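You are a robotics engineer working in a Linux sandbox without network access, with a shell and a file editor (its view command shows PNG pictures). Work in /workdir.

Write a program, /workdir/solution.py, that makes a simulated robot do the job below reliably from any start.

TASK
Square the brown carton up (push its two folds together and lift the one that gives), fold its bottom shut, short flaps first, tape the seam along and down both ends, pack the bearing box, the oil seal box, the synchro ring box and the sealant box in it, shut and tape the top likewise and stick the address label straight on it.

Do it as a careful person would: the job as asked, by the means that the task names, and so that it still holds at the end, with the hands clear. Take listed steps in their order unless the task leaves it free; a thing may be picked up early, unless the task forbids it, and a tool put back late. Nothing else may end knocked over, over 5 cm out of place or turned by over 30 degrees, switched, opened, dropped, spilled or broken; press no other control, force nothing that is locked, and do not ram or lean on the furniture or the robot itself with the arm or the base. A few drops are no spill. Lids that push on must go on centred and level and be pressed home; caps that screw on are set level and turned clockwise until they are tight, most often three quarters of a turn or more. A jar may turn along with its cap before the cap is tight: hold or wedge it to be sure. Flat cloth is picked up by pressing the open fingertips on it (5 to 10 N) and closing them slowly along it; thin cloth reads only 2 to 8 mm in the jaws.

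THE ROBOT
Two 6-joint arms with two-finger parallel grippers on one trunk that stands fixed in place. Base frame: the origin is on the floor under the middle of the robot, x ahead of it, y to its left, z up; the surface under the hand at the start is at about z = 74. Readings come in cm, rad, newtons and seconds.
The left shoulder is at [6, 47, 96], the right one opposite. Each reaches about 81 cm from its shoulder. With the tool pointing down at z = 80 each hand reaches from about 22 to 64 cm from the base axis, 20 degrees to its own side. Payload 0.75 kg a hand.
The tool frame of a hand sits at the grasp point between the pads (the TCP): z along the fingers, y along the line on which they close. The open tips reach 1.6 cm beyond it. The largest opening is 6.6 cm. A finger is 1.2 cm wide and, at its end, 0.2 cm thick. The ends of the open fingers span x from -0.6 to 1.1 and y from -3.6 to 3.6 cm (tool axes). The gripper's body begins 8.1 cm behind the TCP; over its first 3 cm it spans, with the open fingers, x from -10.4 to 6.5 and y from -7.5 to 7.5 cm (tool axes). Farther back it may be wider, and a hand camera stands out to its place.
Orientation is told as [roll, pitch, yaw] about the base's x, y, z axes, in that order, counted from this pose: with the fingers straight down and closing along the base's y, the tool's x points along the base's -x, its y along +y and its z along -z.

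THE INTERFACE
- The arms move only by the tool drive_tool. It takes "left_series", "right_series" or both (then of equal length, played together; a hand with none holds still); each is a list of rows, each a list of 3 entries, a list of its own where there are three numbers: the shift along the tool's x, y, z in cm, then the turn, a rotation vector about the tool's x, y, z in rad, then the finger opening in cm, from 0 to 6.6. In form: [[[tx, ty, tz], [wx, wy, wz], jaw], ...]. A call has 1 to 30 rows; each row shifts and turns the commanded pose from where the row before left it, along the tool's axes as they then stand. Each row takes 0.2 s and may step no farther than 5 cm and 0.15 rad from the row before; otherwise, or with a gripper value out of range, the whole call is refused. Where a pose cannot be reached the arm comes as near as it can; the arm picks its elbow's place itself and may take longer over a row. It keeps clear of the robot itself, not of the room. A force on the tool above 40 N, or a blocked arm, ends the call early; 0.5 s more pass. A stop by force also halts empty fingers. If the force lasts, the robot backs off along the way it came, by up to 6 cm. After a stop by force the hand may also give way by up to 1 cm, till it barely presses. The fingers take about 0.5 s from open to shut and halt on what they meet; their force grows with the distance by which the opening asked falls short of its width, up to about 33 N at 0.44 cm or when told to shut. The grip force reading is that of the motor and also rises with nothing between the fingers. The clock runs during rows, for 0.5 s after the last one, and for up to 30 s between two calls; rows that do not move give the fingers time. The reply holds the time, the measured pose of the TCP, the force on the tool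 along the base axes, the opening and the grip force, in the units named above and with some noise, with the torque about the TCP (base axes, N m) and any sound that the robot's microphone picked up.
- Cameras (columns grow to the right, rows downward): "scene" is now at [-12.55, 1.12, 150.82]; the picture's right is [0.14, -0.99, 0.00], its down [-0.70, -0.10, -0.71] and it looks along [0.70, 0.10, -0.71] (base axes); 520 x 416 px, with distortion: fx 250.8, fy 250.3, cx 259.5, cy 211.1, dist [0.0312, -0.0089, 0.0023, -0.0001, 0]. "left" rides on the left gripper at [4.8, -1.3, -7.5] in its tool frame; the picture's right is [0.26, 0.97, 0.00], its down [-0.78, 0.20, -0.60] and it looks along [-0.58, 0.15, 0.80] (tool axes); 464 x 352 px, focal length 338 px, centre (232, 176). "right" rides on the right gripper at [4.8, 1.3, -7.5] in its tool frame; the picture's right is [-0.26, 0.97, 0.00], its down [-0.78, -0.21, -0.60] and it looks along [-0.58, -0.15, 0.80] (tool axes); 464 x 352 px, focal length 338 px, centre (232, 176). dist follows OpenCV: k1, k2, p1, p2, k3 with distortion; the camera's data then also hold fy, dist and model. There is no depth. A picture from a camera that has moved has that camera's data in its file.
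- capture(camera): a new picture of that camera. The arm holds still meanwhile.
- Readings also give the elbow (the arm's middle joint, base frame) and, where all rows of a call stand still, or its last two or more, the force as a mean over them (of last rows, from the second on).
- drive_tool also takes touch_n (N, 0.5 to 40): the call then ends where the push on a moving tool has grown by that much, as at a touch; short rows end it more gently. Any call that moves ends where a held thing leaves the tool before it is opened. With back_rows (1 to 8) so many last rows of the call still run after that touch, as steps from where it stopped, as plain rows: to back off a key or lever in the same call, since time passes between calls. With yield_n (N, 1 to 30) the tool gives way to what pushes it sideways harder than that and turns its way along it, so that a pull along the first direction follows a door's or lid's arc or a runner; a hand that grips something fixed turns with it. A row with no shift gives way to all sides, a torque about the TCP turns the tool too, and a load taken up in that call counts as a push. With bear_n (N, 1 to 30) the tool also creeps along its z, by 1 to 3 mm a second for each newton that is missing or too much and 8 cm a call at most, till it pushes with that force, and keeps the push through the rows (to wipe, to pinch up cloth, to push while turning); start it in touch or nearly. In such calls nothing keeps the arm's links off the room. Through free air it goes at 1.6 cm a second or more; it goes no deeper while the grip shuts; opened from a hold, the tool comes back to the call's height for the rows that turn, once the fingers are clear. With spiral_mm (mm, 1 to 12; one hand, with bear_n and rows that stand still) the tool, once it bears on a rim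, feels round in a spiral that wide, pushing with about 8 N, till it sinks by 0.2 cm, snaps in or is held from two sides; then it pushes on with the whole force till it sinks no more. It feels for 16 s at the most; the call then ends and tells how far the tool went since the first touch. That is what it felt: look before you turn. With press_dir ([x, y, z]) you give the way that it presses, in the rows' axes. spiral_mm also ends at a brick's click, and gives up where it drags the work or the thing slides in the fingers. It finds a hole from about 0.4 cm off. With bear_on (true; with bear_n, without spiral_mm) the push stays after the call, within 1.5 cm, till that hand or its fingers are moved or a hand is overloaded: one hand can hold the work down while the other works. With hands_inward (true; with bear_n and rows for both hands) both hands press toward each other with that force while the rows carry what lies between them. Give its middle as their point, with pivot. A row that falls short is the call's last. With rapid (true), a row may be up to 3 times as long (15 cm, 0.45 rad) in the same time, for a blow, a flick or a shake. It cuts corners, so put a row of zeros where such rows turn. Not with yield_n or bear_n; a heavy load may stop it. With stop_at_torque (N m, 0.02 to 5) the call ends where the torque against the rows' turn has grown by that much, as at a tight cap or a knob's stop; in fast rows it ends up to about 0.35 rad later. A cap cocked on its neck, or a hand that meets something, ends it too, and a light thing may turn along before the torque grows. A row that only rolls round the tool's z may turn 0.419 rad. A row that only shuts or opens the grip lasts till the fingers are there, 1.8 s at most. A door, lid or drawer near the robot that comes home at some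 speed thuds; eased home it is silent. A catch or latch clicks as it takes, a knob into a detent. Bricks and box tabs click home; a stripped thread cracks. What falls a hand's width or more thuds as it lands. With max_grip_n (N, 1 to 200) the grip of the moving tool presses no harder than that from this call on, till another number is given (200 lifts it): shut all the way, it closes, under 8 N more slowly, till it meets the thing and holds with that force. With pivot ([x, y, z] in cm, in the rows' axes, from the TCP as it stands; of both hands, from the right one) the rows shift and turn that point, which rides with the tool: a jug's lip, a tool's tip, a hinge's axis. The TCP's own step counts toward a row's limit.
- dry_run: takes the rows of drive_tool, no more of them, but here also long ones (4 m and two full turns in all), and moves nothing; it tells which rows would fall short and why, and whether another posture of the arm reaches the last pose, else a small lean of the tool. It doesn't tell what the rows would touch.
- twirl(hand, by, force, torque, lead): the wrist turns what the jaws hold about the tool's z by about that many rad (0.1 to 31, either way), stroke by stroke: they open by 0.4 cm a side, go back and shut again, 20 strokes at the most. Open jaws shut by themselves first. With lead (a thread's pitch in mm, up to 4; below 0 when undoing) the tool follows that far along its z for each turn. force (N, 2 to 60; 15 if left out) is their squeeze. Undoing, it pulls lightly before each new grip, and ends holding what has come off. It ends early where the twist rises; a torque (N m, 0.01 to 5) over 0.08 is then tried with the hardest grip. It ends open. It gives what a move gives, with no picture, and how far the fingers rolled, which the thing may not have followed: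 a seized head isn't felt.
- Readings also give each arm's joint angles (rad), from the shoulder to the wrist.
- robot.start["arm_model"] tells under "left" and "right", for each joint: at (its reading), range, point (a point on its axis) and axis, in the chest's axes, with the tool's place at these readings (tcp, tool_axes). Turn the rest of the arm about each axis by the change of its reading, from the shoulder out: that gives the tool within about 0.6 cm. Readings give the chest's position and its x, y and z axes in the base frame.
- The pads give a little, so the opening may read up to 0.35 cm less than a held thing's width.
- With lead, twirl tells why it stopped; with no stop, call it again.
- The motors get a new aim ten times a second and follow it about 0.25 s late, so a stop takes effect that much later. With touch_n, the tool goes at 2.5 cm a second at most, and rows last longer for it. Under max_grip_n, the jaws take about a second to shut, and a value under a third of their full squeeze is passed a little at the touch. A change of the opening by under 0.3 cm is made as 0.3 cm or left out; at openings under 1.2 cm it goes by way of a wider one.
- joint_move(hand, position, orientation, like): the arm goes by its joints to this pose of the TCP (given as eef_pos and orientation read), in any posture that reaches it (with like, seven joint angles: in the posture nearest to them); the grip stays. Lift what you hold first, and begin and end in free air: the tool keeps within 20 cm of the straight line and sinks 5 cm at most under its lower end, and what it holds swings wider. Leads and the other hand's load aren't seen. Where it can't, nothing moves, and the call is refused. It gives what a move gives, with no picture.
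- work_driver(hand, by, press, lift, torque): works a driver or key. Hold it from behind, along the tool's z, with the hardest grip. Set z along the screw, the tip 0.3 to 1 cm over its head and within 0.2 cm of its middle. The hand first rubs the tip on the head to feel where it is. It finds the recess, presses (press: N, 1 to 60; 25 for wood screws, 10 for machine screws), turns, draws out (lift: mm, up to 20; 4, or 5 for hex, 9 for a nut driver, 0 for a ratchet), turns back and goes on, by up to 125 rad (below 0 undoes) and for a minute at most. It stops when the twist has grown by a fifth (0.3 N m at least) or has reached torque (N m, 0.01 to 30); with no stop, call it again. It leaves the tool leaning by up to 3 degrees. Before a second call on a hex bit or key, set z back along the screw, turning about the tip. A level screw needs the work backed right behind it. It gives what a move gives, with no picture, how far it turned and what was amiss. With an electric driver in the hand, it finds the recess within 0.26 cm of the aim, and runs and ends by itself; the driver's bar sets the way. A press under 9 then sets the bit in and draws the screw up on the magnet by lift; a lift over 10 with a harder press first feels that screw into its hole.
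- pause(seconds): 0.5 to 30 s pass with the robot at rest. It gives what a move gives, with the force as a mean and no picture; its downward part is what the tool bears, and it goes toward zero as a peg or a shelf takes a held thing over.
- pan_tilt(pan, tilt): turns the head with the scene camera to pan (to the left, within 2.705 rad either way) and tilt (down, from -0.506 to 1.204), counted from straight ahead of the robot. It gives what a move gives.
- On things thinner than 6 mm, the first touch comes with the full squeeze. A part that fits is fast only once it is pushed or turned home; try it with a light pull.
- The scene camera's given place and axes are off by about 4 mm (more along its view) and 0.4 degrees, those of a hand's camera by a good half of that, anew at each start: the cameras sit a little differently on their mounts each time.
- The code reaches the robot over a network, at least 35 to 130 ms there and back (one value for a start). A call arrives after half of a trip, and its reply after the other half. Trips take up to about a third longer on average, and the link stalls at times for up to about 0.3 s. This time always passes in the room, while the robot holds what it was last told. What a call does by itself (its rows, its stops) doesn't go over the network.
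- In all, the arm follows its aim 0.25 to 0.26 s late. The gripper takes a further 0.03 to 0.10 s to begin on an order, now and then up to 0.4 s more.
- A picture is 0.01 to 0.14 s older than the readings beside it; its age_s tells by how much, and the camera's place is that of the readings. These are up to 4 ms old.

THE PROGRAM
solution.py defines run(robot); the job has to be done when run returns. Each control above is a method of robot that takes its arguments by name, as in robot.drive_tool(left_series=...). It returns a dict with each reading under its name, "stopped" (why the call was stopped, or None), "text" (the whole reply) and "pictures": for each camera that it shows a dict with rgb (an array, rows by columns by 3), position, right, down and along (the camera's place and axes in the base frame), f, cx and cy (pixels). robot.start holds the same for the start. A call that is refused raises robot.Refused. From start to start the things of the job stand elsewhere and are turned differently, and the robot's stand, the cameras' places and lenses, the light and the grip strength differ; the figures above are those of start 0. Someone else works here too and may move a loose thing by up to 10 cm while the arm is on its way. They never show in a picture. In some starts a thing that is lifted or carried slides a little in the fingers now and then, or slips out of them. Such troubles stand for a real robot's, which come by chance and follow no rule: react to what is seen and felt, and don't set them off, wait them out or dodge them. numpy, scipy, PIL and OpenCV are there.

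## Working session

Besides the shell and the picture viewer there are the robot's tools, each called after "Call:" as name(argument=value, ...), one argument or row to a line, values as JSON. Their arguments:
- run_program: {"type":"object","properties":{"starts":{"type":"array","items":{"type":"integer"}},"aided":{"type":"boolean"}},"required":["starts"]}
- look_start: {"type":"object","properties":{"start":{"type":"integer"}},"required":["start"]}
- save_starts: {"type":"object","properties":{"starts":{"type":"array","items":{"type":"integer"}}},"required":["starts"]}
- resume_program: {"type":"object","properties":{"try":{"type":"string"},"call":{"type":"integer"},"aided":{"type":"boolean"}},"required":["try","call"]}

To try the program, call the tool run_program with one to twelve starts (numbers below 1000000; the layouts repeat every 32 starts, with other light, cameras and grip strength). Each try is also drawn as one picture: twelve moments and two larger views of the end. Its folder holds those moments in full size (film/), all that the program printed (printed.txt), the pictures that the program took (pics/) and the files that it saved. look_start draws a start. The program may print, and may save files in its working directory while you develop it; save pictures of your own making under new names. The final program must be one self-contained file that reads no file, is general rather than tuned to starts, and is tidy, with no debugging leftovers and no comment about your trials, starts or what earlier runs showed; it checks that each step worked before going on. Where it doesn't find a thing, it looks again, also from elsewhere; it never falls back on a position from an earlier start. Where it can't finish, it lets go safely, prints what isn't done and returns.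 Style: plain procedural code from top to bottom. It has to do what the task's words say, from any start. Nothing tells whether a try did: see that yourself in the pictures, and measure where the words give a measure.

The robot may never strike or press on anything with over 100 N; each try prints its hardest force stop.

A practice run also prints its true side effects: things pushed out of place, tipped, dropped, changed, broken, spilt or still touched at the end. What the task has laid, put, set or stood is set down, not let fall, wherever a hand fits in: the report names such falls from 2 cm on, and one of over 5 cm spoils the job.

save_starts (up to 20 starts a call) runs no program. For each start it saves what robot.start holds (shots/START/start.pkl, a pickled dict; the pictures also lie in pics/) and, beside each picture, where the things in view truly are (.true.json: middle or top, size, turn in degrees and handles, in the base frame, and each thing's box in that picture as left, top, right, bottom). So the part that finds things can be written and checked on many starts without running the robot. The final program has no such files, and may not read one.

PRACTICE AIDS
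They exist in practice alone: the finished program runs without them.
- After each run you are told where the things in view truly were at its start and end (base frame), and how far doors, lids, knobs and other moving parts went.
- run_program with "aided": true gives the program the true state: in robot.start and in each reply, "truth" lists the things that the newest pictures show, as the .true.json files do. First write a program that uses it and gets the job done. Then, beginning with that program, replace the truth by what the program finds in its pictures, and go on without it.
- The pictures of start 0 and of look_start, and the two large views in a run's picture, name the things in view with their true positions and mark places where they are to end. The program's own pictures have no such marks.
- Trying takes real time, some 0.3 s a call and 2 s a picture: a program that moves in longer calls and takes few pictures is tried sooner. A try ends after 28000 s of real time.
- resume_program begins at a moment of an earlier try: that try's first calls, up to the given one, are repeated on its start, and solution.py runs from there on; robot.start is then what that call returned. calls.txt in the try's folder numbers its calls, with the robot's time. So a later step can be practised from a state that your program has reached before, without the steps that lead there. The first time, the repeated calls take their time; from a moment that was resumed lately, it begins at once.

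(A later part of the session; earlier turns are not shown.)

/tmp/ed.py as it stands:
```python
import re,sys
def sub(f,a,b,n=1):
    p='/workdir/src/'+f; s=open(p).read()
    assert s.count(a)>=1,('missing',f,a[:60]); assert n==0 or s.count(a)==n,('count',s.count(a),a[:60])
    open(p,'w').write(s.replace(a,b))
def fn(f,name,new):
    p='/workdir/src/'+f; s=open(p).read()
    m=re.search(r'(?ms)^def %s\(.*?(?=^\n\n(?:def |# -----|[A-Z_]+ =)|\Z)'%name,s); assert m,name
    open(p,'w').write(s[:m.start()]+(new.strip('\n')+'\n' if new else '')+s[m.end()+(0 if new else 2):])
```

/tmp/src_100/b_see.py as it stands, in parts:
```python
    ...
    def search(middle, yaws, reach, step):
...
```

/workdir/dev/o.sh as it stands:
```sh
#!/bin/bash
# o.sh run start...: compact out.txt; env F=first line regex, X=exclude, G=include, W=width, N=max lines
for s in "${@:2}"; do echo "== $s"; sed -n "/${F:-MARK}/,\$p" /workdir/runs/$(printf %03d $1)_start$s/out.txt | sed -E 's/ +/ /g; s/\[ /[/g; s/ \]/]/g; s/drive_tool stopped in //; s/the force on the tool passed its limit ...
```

```bash
cd /workdir; cat > /tmp/t47.py <<'E'
import re,sys,glob,numpy as np
num=r'\[([-\d. e]+)\]'
v=lambda s:np.array(s.split(),float)
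for run in sys.argv[1:]:
  for d in sorted(glob.glob('/workdir/runs/%s_start*'%run)):
    try: txt=open(d+'/out.txt').read()
    except Exception: continue
    for part in txt.split('\nhold [')[1:]:
        h=v(part.split(']')[0]); row=[]
        for tag in ('hover','beside','wall[ \d]*','on','over','top','lean \d+ skew [\d.]+','(?:not )?stuck 0.2','cut'):
            ms=list(re.finditer(r'#\d+ ('+tag+') nom '+num+' true '+num,part))
            for m in ms[:2 if tag=='top' else 1]: row.append('%s%4.1f'%(m.group(1)[0] if tag[0]!='(' else m.group(1)[0].upper(),v(m.group(3))[1]-v(m.group(2))[1]))
        b=re.search(r'bias '+num,part); e=re.search(r'handle '+num,part); r=re.search(r'tape seam ([\d.]+) near ([\d.]+)(?:\nfar tail ([\d.]+))?',part); l=re.search(r'lean (\d+) skew ([\d.]+)',part)
        print(d[-3:],'h%.1f b%.1f'%(h[2],v(b.group(1))[2]),' '.join(row),'| end %s'%(e and '%.1f'%(v(e.group(1))[2]-v(b.group(1))[2]-h[2])),l and l.group(1)+'/'+l.group(2)[1:],r and ' '.join(x[:4].replace('1.00','1') for x in r.groups() if x))
E
python3 /tmp/t47.py 100
```

```text
112 h0.6 b-1.9 h 0.7 b 0.8 w 0.6 o 0.4 o 1.0 t 1.0 t 1.4 l 1.3 S 0.5 c 0.5 | end 5.5 68/.00 1 1 0.71
112 h0.1 b-0.1 h 0.6 b 0.8 w 0.4 o 0.5 o 1.4 t 1.3 t 1.2 l 0.7 S-0.3 c-0.3 | end 3.3 68/.00 1 1 1
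117 h0.1 b-0.3 h 0.6 b 0.6 w 0.6 o 0.3 o 0.5 t 0.7 t 0.7 l 2.0 N 2.1 c 0.8 | end 0.4 68/.00 0.78 0.00
117 h-0.3 b-0.2 h 0.5 b 0.5 w 0.6 o 0.6 o 0.8 t 1.2 t 1.2 l 2.3 N 2.2 c 1.0 | end 1.6 68/.00 0.85 0.00
117 h0.1 b-0.4 h 0.5 b 0.4 w 0.5 o 0.3 o 1.0 t 0.5 t 0.3 l 1.7 S 1.4 c 0.0 | end 3.6 68/.00 1 1 1
117 h-0.4 b-1.1 h 0.9 b 1.0 w 1.1 o 1.0 o 1.3 t 1.8 t 1.4 l 2.5 N 2.4 c 2.0 | end 2.0 68/.00 1 1 0.00
117 h-0.4 b-0.3 h 1.1 b 1.0 w 0.9 o 1.1 o 2.4 t 2.3 t 1.5 l 2.4 N 2.5 c 2.1 | end 1.4 65/.00 1 1 0.00
117 h-0.3 b-0.9 h 0.9 b 0.9 w 1.0 o 1.1 o 2.0 t 2.4 t 1.5 l 2.3 N 2.4 c 1.3 | end 1.5 65/.00 1 1 0.00
117 h-0.3 b-1.1 h 0.9 b 1.0 w 1.1 o 1.1 o 2.0 t 1.9 t 1.3 l 2.1 N 1.9 c 0.3 | end 4.2 68/.00 1 1 0.57
121 h1.9 b0.0 h 0.6 b 0.4 w 0.3 o 0.4 o 0.6 t 0.8 t 0.7 l 1.3 N 1.1 c 1.8 | end 4.0 56/.00 1 0.00
121 h1.9 b-0.1 h 0.4 b 0.4 w 0.1 o 0.3 o 1.4 t 0.8 t 0.8 l 1.4 S 1.0 c 1.0 | end 3.8 59/.00 1 0.71
121 h1.1 b-0.3 h 0.3 b 0.3 w-0.1 o 0.1 o 0.6 t 0.9 t 1.1 l 1.5 N 1.9 c 1.8 | end 4.3 65/.00 1 1 1
121 h3.4 b-2.5 h 0.3 b 0.1 w 0.3 o 0.2 o 1.1 t 0.8 t 0.4 l 1.3 N 0.8 c 0.6 | end 6.1 65/.00 1 1 1
133 h2.9 b-3.6 h 1.3 b 1.4 w 1.6 o 1.3 o 1.8 t 1.8 t 1.8 l 2.1 N 5.0 c 4.6 | end 6.9 56/.16 1 0.00
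133 h0.2 b-1.5 h 0.7 b 0.9 w 0.8 o 0.9 o 1.3 t 0.8 t 0.8 l 1.3 S 0.8 c 0.1 | end 5.0 59/.00 1 1 1
133 h0.4 b-1.1 h 0.8 b 0.8 w 1.0 o 0.9 o 1.3 t 0.8 t 0.8 l 1.4 S 0.4 c 0.0 | end 1.9 68/.00 1 1 1
135 h-0.6 b0.1 h 0.5 b 0.5 w 0.7 o 0.6 o 0.6 t 0.7 t 0.6 l 1.1 S 0.0 c-0.8 | end 1.4 68/.00 1 1 1
135 h-1.3 b0.6 h 0.9 b 1.4 w 1.2 o 1.2 o 1.1 t 0.9 t 0.9 l 1.7 N 1.5 c 1.0 | end 1.4 68/.00 0.96 1 0.29
135 h-1.5 b1.3 h 1.0 b 1.1 w 1.2 o 1.2 o 0.7 t 0.5 t 0.6 l 1.3 S 0.8 c-1.2 | end 1.9 68/.00 1 1 1
137 h2.0 b-1.8 h 0.4 b 0.4 w-0.1 o 0.0 o 0.6 t 0.2 t 0.2 l 0.9 S 0.9 c 0.8 | end 4.6 59/.08 1 0.71
137 h0.9 b-0.0 h 0.1 b 0.3 w 0.4 o 0.6 o 1.1 t 0.7 t 0.5 l 1.1 S 1.0 c 0.3 | end 2.7 59/.04 1 1 1
137 h0.3 b-0.6 h 0.2 b 0.3 w 0.6 o 0.7 o 0.6 t 0.6 t 0.6 l 1.1 N 4.4 c 4.3 | end -2.1 56/.24 1 0.00
137 h1.5 b-0.4 h-0.1 b 0.1 w-0.4 o-0.1 o 0.5 t 0.4 t 0.4 l 1.1 N 2.4 c 2.8 | end 2.6 56/.20 1 1 1
140 h2.2 b-2.6 h-1.2 b-1.1 w-0.9 o-0.7 o-0.8 t-1.5 t-2.2 l-1.2 S-1.5 c-1.5 | end 2.2 68/.00 0.85 0.71
140 h2.0 b-1.9 h-1.1 b-1.0 w-0.8 o-0.4 o-0.6 t-1.6 t-1.3 l-0.9 S-1.5 c-2.0 | end 3.1 68/.00 1 1 1
140 h2.0 b-1.5 h-1.1 b-1.1 w-0.8 o-0.3 o-0.4 t-1.9 t-2.6 l-1.5 S-2.3 c-3.9 | end 1.8 59/.00 0.26 0.86
140 h1.5 b-0.3 h-0.5 b-0.7 w-0.4 o 0.6 o 0.3 t-1.0 t-1.6 l 0.0 S-0.2 c-0.3 | end 3.5 59/.00 1 1 1
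146 h2.4 b-0.4 h 0.0 b-0.2 w-0.2 o-0.3 o 0.8 t 0.8 t 0.5 l 1.3 S 1.8 c 1.0 | end 4.0 59/.00 1 1 0.43
146 h1.1 b0.4 h 0.6 b 0.7 w 0.9 o 1.1 o 2.4 t 1.9 t 1.7 l 2.3 N 2.0 c 1.7 | end 3.1 59/.00 1 1 1
146 h0.8 b-0.1 h 1.1 b 1.0 w 0.7 o 1.0 o 1.2 t 1.3 t 0.9 l 1.6 S 0.7 c-0.2 | end 3.8 65/.00 1 1 1
148 h0.9 b-0.7 h 0.1 b 0.1 w 0.4 o 0.5 o 0.8 t-0.7 t-2.9 l 1.8 S-1.2 c-1.3 | end 2.5 68/.00 0.52 0.71
148 h0.8 b-0.2 h 0.2 b 0.1 w 0.3 o 0.2 o 0.5 t 0.3 t 0.0 l 1.0 S-0.2 c 0.0 | end 3.0 68/.00 1 1 1
148 h1.0 b-1.8 h 0.3 b 0.2 w 0.5 o 0.6 o 0.7 t 0.9 t 0.6 l 1.2 S 0.5 c 0.1 | end 4.5 62/.00 1 1 1
151 h4.1 b-1.3 h-1.4 b-1.2 w-1.1 o-0.8 o-0.7 t-1.0 t-1.0 l-1.0 S-1.2 c-1.2 | end 3.1 56/.04 1 1 1
151 h4.3 b-2.1 h-1.3 b-1.1 w-0.8 o-0.4 o 0.3 t-0.3 t-0.5 l-1.2 S-2.2 c-2.6 | end -0.4 56/.00 1 1 1
156 h1.0 b-0.2 h 0.2 b 0.5 w 0.5 o 0.9 o 1.0 t-0.1 t-0.5 l-0.5 S-0.6 c-0.9 | end 2.9 59/.00 1 1 1
156 h1.8 b-0.2 h-0.1 b 0.1 w 0.4 o 0.8 o 0.7 t 0.6 t 0.3 l-0.3 N-0.2 c-0.3 | end -2.7 56/.00 1 1 1
159 h-0.4 b0.3 h 0.2 b 0.4 w 0.8 o 0.9 o 1.0 t 0.6 t 0.2 l 1.0 S 0.1 c-0.4 | end 4.8 68/.00 1 1 1
159 h-0.3 b0.3 h 0.3 b 0.8 w 0.8 o 1.1 o 1.2 t 0.3 t 0.2 l 0.8 S 0.7 c 0.3 | end 4.7 68/.00 1 1 1/tmp/t47.py:10: SyntaxWarning: invalid escape sequence '\d'
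  for tag in ('hover','beside','wall[ \d]*','on','over','top','lean \d+ skew [\d.]+','(?:not )?stuck 0.2','cut'):
/tmp/t47.py:10: SyntaxWarning: invalid escape sequence '\d'
  for tag in ('hover','beside','wall[ \d]*','on','over','top','lean \d+ skew [\d.]+','(?:not )?stuck 0.2','cut'):
```

```bash
cd /workdir; F="^MARK 12" G="^#[0-9]+ (beside|wall|on|over|top|lean|not stuck 0.2|stuck|cut)|errors|roller error" W=200 N=20 dev/o.sh 100 117 | sed -E 's/\[[0-9. -]+\] yaw -?[0-9]+//' | cut -c1-140; for x in "135 12" "146 5" "112 5"; do set -- $x; F="^MARK $2" G="^#[0-9]+ (wall|on|over|top) " W=200 N=4 dev/o.sh 100 $1 | sed -E 's/\[[0-9. -]+\] yaw -?[0-9]+//' | cut -c1-140; done; python3 /tmp/t38.py 100 | grep "_117\|_135\|_146\|_112" | cut -c1-150
```

```text
== 117
#1091 beside nom [13.7 -0.5 -5.9] true [13 0.5 -6] tz 2.9 2.17  13,-5
#1093 wall 0 nom [13 -0.5 -4.6] true [13 0.6 -4.7] tz 3.0 2.2  12,-5 12,-5+
#1096 on nom [11.4 -0.1 -1.5] true [12.9 0.9 -1.6] tz 3.3 2.3  11,-3+ 10,-2 10,-1+
roller error -1.0
#1100 over nom [10.3 0 2.6] true [9.9 1.3 2.3] tz 2.9 2.17  11,0 12,1 10,2
#1105 top nom [2.9 -0.5 0.8] true [2.1 1.3 1] tz -0.4 2.17  9,1+ 8,1+ 6,1+ 3,1+ 1,1
 errors [-0.1 -0.1 0 0.1 0.2]
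#1117 top nom [-11.2 -0.2 -0.3] true [-12.2 1.2 0.2] tz -0.8 2.17  -1,1+ -4,1+ -6,1+ -8,1+ -10,1+ -11,1
 errors [0.3 0.4 0.5 0.6 0.7 1.3]
#1121 lean 68 skew 0.00 nom [-15.5 0 -0.5] true [-18.6 2.5 0.4] tz 0.6 2.17  -11,2 -15,0
#1136 not stuck 0.2 nom [-9.2 0.7 -2.3] true [-12.5 3.1 -1.7] tz 0.8 2.17  -15,-2 -15,-2 -14,-2 -14,-2 -13,-2 -13,-2 -12,-2 -11,-2 -11,-2 -1
#1145 stuck -1.2 nom [-9.2 -0.7 -2.3] true [-12.5 1.8 -1.8] tz 1.0 2.17  -11,-2 -11,-2 -11,-2 -10,-2 -10,-2 -9,-2 -9,-2 -8,-2 -7,-2+
#1149 cut nom [-9.4 -1 -6.1] true [-12.3 1 -5.5] tz 1.5 2.17  -7,-3 -7,-4 -7,-5+ -7,-5+SNAP
#1201 beside nom [13.6 -0.3 -5.7] true [12.8 0.7 -5.5] tz 2.6 2.17  13,-5+
#1206 wall 7 nom [11.1 -0.1 -4.1] true [12.8 0.8 -4.2] tz 2.5 2.3  12,-5 12,-5 11,-5 10,-5 10,-5+
#1209 on nom [10.3 0.3 -1] true [12.7 1.4 -0.8] tz 2.9 2.35  10,-3 10,-2+ 10,-1
roller error -0.2
#1213 over nom [9.8 -0.3 2.5] true [9.2 2.1 2.5] tz 2.9 2.17  10,0 12,1 10,2
#1218 top nom [2.3 -0.8 0.2] true [2.3 1.5 1] tz -1.6 2.25  9,1 8,1 6,1 3,1+SNAP 1,1
 errors [-0 0.1 0.2 0.6 0.6]
== 135
#744 wall 0 nom [12.4 -0.2 -4.7] true [13 1 -4.2] tz 3.3 2.3  12,-5 12,-5+
#747 on nom [11.3 0.1 -0.4] true [12.5 1.3 0.1] tz 3.0 2.34  11,-3 11,-2 11,-1
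#751 over nom [10.7 -0.2 2.7] true [9.5 0.9 2.9] tz 3.1 2.17  12,0 12,1 10,2
#756 top nom [2.5 -0.2 0.7] true [0.7 0.7 1] tz -0.4 2.17  9,1 8,1+SNAP 6,1+ 3,1+ 1,1+
== 146
#242 wall 0 nom [8.5 -0.1 -4.6] true [13.2 -0.3 -4.7] tz 2.3 2.46  12,-5 12,-5 11,-5 10,-5 10,-5 9,-5 9,-5 8,-5 7,-5 7,-5
#245 on nom [7.3 0.5 -1.3] true [12.3 0.2 -1.5] tz 3.0 2.48  7,-3 7,-2 7,-1+
#249 over nom [8.7 -0 2.5] true [9.8 0.8 1.5] tz 2.3 2.19  7,0 12,1 10,2+
#254 top nom [0.2 -0 0.2] true [3.7 0.8 1] tz -0.8 2.38  9,1 8,1 6,1+ 3,1+ 1,1+
== 112
#255 wall 0 nom [9.4 -0.1 -4.5] true [13.2 0.5 -4.8] tz 3.0 2.41  12,-5 12,-5 11,-5 10,-5 10,-5 9,-5 9,-5 8,-5
#258 on nom [8.6 0.3 -1.1] true [12.5 0.7 -1.5] tz 3.4 2.41  8,-3 8,-2 8,-1+
#262 over nom [9 0 2.1] true [9.8 1 1.2] tz 3.0 2.17  8,0 12,1 10,2
#267 top nom [0.4 -0.1 0.4] true [3.1 0.9 1] tz -0.4 2.32  9,1+ 8,1 6,1+ 3,1+ 1,1+
100_112 grip 23 nom 7 side 1 roll-tilt 0 2.17/9 2.17/12 2.17/13 2.20/14 2.20/15 2.26/16 2.29/17 2.35/20 2.41/22
100_112 grip 23 nom 7 side 1 roll-tilt -0 2.17/9 2.17/11 2.17/12 2.17/14 2.20/15 2.26/16 2.32/18 2.35/19 2.41/22
100_117 grip 33 nom 8 side 0 roll-tilt 0 2.17/10 2.17/12 2.17/13+
100_117 grip 28 nom 8 side 0 roll-tilt 0 2.17/10 2.17/12 2.17/13+
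100_135 grip 33 nom 8 side 2 roll-tilt 0 2.19/8 2.22/11+
100_135 grip 33 nom 7 side 3 roll-tilt -0 2.19/9+ 2.24/11 2.30/12+
100_146 grip 29 nom 8 side -2 roll-tilt -0 2.19/11 2.19/10 2.19/12 2.19/13 2.19/15 2.21/15 2.24/16 2.32/19 2.35/21 2.40/23 2.46/25
100_146 grip 30 nom 1 side 2 roll-tilt -0 2.19/9 2.19/10 2.19/9 2.19/9 2.19/9 2.24/9+
```

```bash
cd /workdir; ls; wc -l src/*.py; cat dev/mk.sh; cat dev/ed.py
```

```text
dev
old
pics
runs
shots
solution.py
src
start0
   425 src/a_core.py
   370 src/b_see.py
   208 src/b_things.py
   247 src/c_open.py
   357 src/d_flaps.py
   307 src/e_tape.py
   187 src/f_pack.py
   162 src/g_label.py
    67 src/h_job.py
   119 src/z_dbg.py
  2449 total
#!/bin/bash
# mk.sh [< body]  -> solution.py (debug build) from src/*.py;  final.sh strips the '#D ' lines
cd /workdir; { cat src/*.py | sed 's/^\( *\)#D /\1/'; [ -t 0 ] || cat; } > solution.py; python3 -m py_compile solution.py && rm -rf __pycache__
import re,sys
def sub(f,a,b,n=1):
    p='/workdir/src/'+f.replace('.py','')+'.py'; s=open(p).read()
    assert s.count(a)>=1,('missing',f,a[:60]); assert n==0 or s.count(a)==n,('count',s.count(a),a[:60])
    open(p,'w').write(s.replace(a,b))
def fn(f,name,new):
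    p='/workdir/src/'+f.replace('.py','')+'.py'; s=open(p).read()
    m=re.search(r'(?ms)^def %s\(.*?(?=^\n\n(?:def |# -----|[A-Z_]+ =)|\Z)'%name,s); assert m,name
    open(p,'w').write(s[:m.start()]+(new.strip('\n')+'\n' if new else '')+s[m.end()+(0 if new else 2):])
```

```bash
cd /workdir; cat src/e_tape.py
```

```text
# ---------------------------------------------------------------- taping
# state['hold'] tells how the right hand holds the gun, see grip_on_gun, and state['roller error'] how far
# the roller has been felt to lie ahead of where that puts it.

FLAT_HOLD = vec(18.4, -0.7, -0.7)


def with_gun(roller, G, *jaw):
    grip, axes = grip_on_gun(state['hold'])
    return (roller + G @ grip, G @ axes) + jaw


def gun_tipped(degrees, lift=0.0):
    """The hand's pose with the gun tipped up on its roller end by so much, and drawn in from its place meanwhile."""
    roller, G = state['gun']
    angle, share = np.radians(degrees), min(1.0, degrees / 48)
    H = turn(UP, -share * bearing(G[:, 0])) @ G @ turn((0, 1, 0), angle) @ turn((1, 0, 0), angle)
    roller = roller + share * vec(50 - roller[0], max(-0.5 * (45 + roller[1]), -47 - roller[1]), 0)
    rest = 1.3 * np.hypot(*H[:2, 2]) - GUN_HALF_WIDTH + lift
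    return with_gun(roller + rest * UP + GUN_HALF_WIDTH * H[:, 2], H)


def gun_over(along, up, lean=10, aside=0.0):
    """The hand's pose with the roller so far along and over the seam, and the gun leaning toward the robot.
    Leaning far, the gun is turned from the seam by state['skew']."""
    (middle, f), angle = carton_pose(), np.radians(lean)
    g = heading(bearing(f) + np.interp(lean, (28, 40), (0, state['skew'])))
    x, y = g * np.sin(angle) - UP * np.cos(angle), g * np.cos(angle) + UP * np.sin(angle)
    roller = middle + along * f + (HEIGHT / 2 + CARD + up) * UP + aside * np.cross(UP, f) - state['roller error'] * y
    return with_gun(roller, np.stack([x, y, np.cross(x, y)], 1))


def carry_gun(poses, speed=8.0, pressing=()):
    for pose in poses:
        steer('right', [pose], speed, pressing)
        need(gap('right') > 1.5, 'the tape gun is not in the hand')


def watch_gun():
    """Follow the gun where it slides or swings between the pads."""
    seen = see_handle(state['hold'] + state['handle bias'])
    if seen is not None:
        state['hold'] = seen - state['handle bias']


def lay_gun_down():
    """Tip the gun, which is reared up over its place, back on to its side and let go."""
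    steer('right', [gun_tipped(degrees, 0.3) for degrees in (48, 36, 24, 12, 0)])
    set_jaw('right', 5.5)
    move(right=shifted('right', 12 * UP))
    #D print('gun back', true_of('red tape gun'))


def take_gun():
    """Grip the handle and rear the gun up on its roller, so that it doesn't swing down between the pads."""
    state.update({'hold': FLAT_HOLD, 'handle bias': np.zeros(3), 'roller error': 0.0, 'skew': 0.0})
    see_gun(['right'])
    travel('right', gun_tipped(0, 11) + (5.5,))
    before = state['gun']
    see_gun(['right'])
    need(np.linalg.norm(state['gun'][0] - before[0]) < 1.5, 'the tape gun has been moved')
    if np.linalg.norm(state['gun'][0] - state.setdefault('gun home', state['gun'])[0]) > 3.5:
        state['gun home'] = state['gun']
    if np.linalg.norm(state['goal']['right'][0] - gun_tipped(0, 11)[0]) > 3:
        travel('right', gun_tipped(0, 11))
    steer('right', [gun_tipped(0, lift) for lift in (6, 4, 1.5, 0)])
    set_jaw('right', 0)
    need(1.5 < gap('right') < 2.7, 'the hand has missed the tape gun')
    carry_gun([gun_tipped(degrees) for degrees in (12, 24, 36, 48)])
    watch_gun()
    if state['hold'][1] > 1.3 and state.setdefault('regrips', 0) < 2:
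        state['regrips'] += 1
        state['hold'][2] = state['hold'][1]
        lay_gun_down()
        raise Again('the tape gun has slid in the fingers')
    carry_gun([gun_tipped(58, 4), gun_over(9, 0, 10, -24), gun_over(14.5, -2, 10, -14)], 12)
    watch_gun()
    hold, share = see_held_gun(state['hold'])
    if share > 0.2:
        state.update({'hold': hold, 'handle bias': state['hold'] - hold})
    #D print('hold', hold, 'share %.2f' % share, 'bias', state['handle bias']); tape_st('hover')


def put_gun_back():
    state['gun'] = state['gun home']
    move(10, right=[gun_over(-12, 2, 30, -18), gun_over(2, 1, 20, -28), gun_tipped(48, 5)])
    correct('right')
    state['handle bias'] = vec(0, 0.5, 0.5)
    watch_gun()
    steer('right', [gun_tipped(48, 2)])
    state['hold'][2] = state['hold'][1]
    lay_gun_down()


def roll(*places, pressing=()):
    """Take the roller through places, as gun_over has them; tells whether tape was heard to come off the roll."""
    state['heard'] = ''
    carry_gun([gun_over(*place) for place in places], 5, pressing)
    state['torn'] |= 'snap' in state['heard']
    #D DBG['tape'] = DBG.get('tape', '') + ' %.0f,%.0f%s%s' % (*places[-1][:2], '+' * ('rip' in state['heard']), 'SNAP' * ('snap' in state['heard']))
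    return 'rip' in state['heard']


def twist():
    """How far the roller trails, as the gun twists between the pads and forces them apart."""
    state['loose'] = min(state['loose'], gap('right'))
    return min(11 * (gap('right') - state['loose']), 3.7)


def follow_carton():
    """Note how far the carton has given way under the hands."""
    found = fit_carton(look(), state['carton'], {}, 1.0, 0.04)
    #D saw(found, {})
    if found['share'] > 0.3:
        note_carton(found)


def tape_far_wall():
    """Press the roller on the far wall till the tape sticks, and roll it up and over the edge. After a strip that
    has not held there, the hand presses by turning, which keeps the gun's frame off the edge."""
    middle, f = carton_pose()
    roll((14.3, -4, 9, -6), (14, -4.6, 8), (13.4, -4.6, 7), (12.8, -4.6, 7))
    state['loose'] = gap('right')
    #D tape_st('beside')
    push = lambda: twist() + (measured('right')[0] - state['goal']['right'][0]) @ f
    for along in np.arange(12.2, 6.5, -0.6):
        turned = np.interp(along, (6.5, 12.8), (15, 0)) * state['far end bare']
        if roll((along, -4.6, 7 - turned), pressing=[f]) or push() > 3.8:
            break
        stand_firm('left')
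    touch = (held_gun(state['hold'])[0] - middle) @ f + twist()
    #D tape_st('wall %.0f' % turned)
    along, state['torn'] = along - 0.3, False
    for up, share in ((-3.4, 0.7), (-2.2, 0.35), (-1.0, 0.0)):
        along -= 0.4 * (push() < 1.8)
        roll((along, up, 7 - share * turned), pressing=[f])
        stand_firm('left')
    #D tape_st('on')
    roll((along + 0.7, 0.1, 7), pressing=[f])
    state['roller error'] = np.clip(LENGTH / 2 + ROLLER_RADIUS + 0.15 - touch, -1.5, 1.5)
    #D print('roller error %.1f' % state['roller error'])
    roll((12.2, 1.0, 8), pressing=[f])
    roll((11.5, 2.6, 10), (9.6, 2.4, 13))
    #D tape_st('over')


def tape_top(stops):
    """Roll along the seam with the gun's weight on the roller, and with more where no tape comes off.
    Returns how much higher the roller is than it seems."""
    top, errors = carton_pose()[0][2] + HEIGHT / 2 + CARD, []
    for along in stops:
        if not roll((along, ROLLER_RADIUS, top_lean(along)), pressing=[UP]) and twist() < 1.5:
            state['trim']['right'][2] = max(-2.0, state['trim']['right'][2] - 0.4)
        errors.append(top + 1.0 - held_gun(state['hold'])[0][2] - 0.3 * twist())
        if along + twist() < -10.4:
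            break
    #D tape_st('top'); print('   errors', np.round(errors, 1))
    return np.median(errors)


def top_lean(along):
    return np.interp(along, (-10, 3, 9.5), (28, 21, 14))


def near_push():
    return (state['goal']['right'][0] - measured('right')[0]) @ carton_pose()[1]


def in_place(*place):
    return np.linalg.norm(measured('right')[0] - gun_over(*place)[0]) < 3 + twist()


def on_near_wall(along, up, lean, aside):
    """Press the roller on the near wall, with the hand as much higher as the twisting gun lets the roller sink."""
    rip = roll((along, up + twist() * np.sin(np.radians(lean)), lean, aside), pressing=[carton_pose()[1]])
    stand_firm('left')
    return rip


def stick_to_near_wall(lean):
    """Press the roller on the near wall till tape comes off. As it sticks only in line with the strip, the roller
    tries to either side too. Returns how far along and aside the roller is aimed."""
    along = -15.0
    for aside, firm_steps in ((0.2, 4), (-1.2, 3), (1.6, 3), (0.2, 5), (-2.4, 3), (2.8, 3)):
        for _ in range(2):
            roll((along, -1.5 + twist() * np.sin(np.radians(lean)), lean, aside))
        while firm_steps and along < -7.5 + 0.4 * twist() and in_place(along, -1.5, lean, aside):
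            along += 0.6
            if on_near_wall(along, -1.5, lean, aside) or 'snap' in state['heard']:
                #D tape_st('stuck %.1f' % aside)
                return along, aside
            firm_steps -= near_push() > 0.85
        #D tape_st('not stuck %.1f' % aside)
        along = min(along - 3.6, -11.0)
        on_near_wall(along, -1.5, lean, aside)
    return along, 0.0


def tape_near_wall():
    """Lean the gun far over, roll tape down the near wall, and straighten the gun till its blade cuts the tape."""
    leaning = lambda lean: [(-13.8, 2.2, 40), (-15.2, 1.2, 52), (-15.2, 0, lean)]

    def ease_of(choice):
        state['skew'], lean = choice
        places = [(-11.3, 2.2, 28)] + leaning(lean) + [(along, -2, lean) for along in (-15, -13.5, -12)]
        return min(comfort('right', [gun_over(*place) for place in places]), 0.06) - 0.2 * state['skew'] + 0.0003 * lean

    state['skew'], lean = max(((skew, lean) for skew in np.arange(0, 0.25, 0.04) for lean in range(56, 69, 3)), key=ease_of)
    roll(*leaning(lean))
    #D tape_st('lean %d skew %.2f' % (lean, state['skew']))
    along, aside = stick_to_near_wall(lean)
    for up, steepest in ((-2.6, 66), (-3.7, 63), (-4.7, 58), (-4.6, 49), (-4.6, 40), (-4.6, 31), (-4.6, 23)):
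        if 'snap' not in state['heard']:
            along, aside = along + 0.3 * (near_push() < 0.7), aside + 0.12
            on_near_wall(along, up, min(lean, steepest), aside)
    #D tape_st('cut')
    roll((-15, -4.5, 40), (-16.5, -4, 36, -4), (-16.5, -2, 35, -12))
    #D tape_st('away')


def lay_tape():
    """Roll tape up the far wall, along the seam and down the near wall, while the left hand holds the carton.
    The roller leaves the carton at the edges, as the tape bridges a short way. Tells whether the strip stayed whole."""
    def beside(up):
        middle, f = carton_pose()
        n = np.cross(UP, f)
        return tip_at(middle - 3 * f + 5.8 * n + (HEIGHT / 2 + CARD + up) * UP, tilted(-n, 0.95))

    tape_far_wall()
    state['trim']['right'][2] = 0
    tape_top((9.3, 7.6, 5.5, 3.3, 1))
    move(6, left=[shifted('left', 8 * UP), beside(7)])
    follow_carton()
    state['trim']['left'][:3] = 0
    steer('left', [beside(3), beside(1.5)], 5)
    steer('left', [beside(0)], 5, [UP])
    press_down('left', 2.8)
    height_error = tape_top((-1.3, -3.7, -6.1, -8.4, -10.2, -11.2, -12.2, -13.2, -14.0))
    state['trim']['right'][2] += 1.0
    roll((-11.3, 2.2, 28), pressing=[UP])
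    state['trim']['right'][2] = 1.5
    state['roller error'] = np.clip(1.35 * height_error, -1.5, 1.5)
    whole = not state['torn']
    tape_near_wall()
    return whole


def tape_on(picture, points, across):
    """For points on the carton, whether they are redder than the card on either side."""
    middle, left, right = (sample(picture['chroma'], project(picture, points + side * across))[:, 0] for side in (0, 5, -5))
    return middle - np.minimum(left, right) > 0.06


def seam_taped(picture):
    """The share of the seam that tape covers."""
    middle, f = carton_pose()
    n, seam = np.cross(UP, f), middle + (HEIGHT / 2 + CARD) * UP + np.linspace(-10.4, 10.4, 27)[:, None] * f
    return min(tape_on(picture, seam + side * n, n).mean() for side in (-0.6, 0.6))


def check_tape():
    """See that the tape covers the seam and reaches down both ends."""
    picture = look()
    carton = find_carton(picture, {})
    need(carton, 'the flaps have come open')
    note_carton(carton)
    middle, f = carton_pose()
    n, top = np.cross(UP, f), middle + (HEIGHT / 2 + CARD) * UP
    tail = lambda end: top + end * (LENGTH / 2 + CARD) * f - np.linspace(0.8, 3.2, 7)[:, None] * UP
    share = lambda end: max(tape_on(picture, tail(end) + side * n, n).mean() for side in (-1.2, 0, 1.2))
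    #D print('tape seam %.2f near %.2f' % (seam_taped(picture), share(-1)))
    need(seam_taped(picture) > 0.9, 'the tape does not cover the seam')
    need(share(-1) > 0.8, 'the tape does not reach down the near end')
    travel('right', viewing('right', top + 19 * f - 14 * n + 5 * UP, tail(1)[-1]) + (OPEN,))
    picture = look('right')
    #D print('far tail %.2f' % share(1)); mark()
    state['far end bare'] = share(1) < (0.7 if len(state['strips']) < 3 else 0.5)
    need(not state['far end bare'], 'the tape does not reach down the far end')


def hold_taped_flaps():
    """Put the left hand back on flaps that some tape keeps shut already."""
    holding = lambda press: on_long_flap('left', *carton_pose(), 90, press, *HOLDING)
    travel('left', holding(-5))
    confirm_carton()
    steer('left', [holding(-2.5), holding(-0.5)], 5, [UP])
    press_down('left')


def shut_and_tape():
    for hand in HANDS * bool(state['carton']['right'] > 80):
        park(hand)
    if state['carton']['right'] > 80 and seam_taped(look()) > 0.25:
        hold_taped_flaps()
    else:
        fold_flaps()
        state['strips'] = []
    persist(take_gun, hands=['right'])
    state['strips'].append(lay_tape())
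    put_gun_back()
    move(8, left=shifted('left', 10 * UP))
    for hand in HANDS:
        park(hand)
    check_tape()
    need(any(state['strips']) or len(state['strips']) > 2, 'the tape has torn on the way')
```

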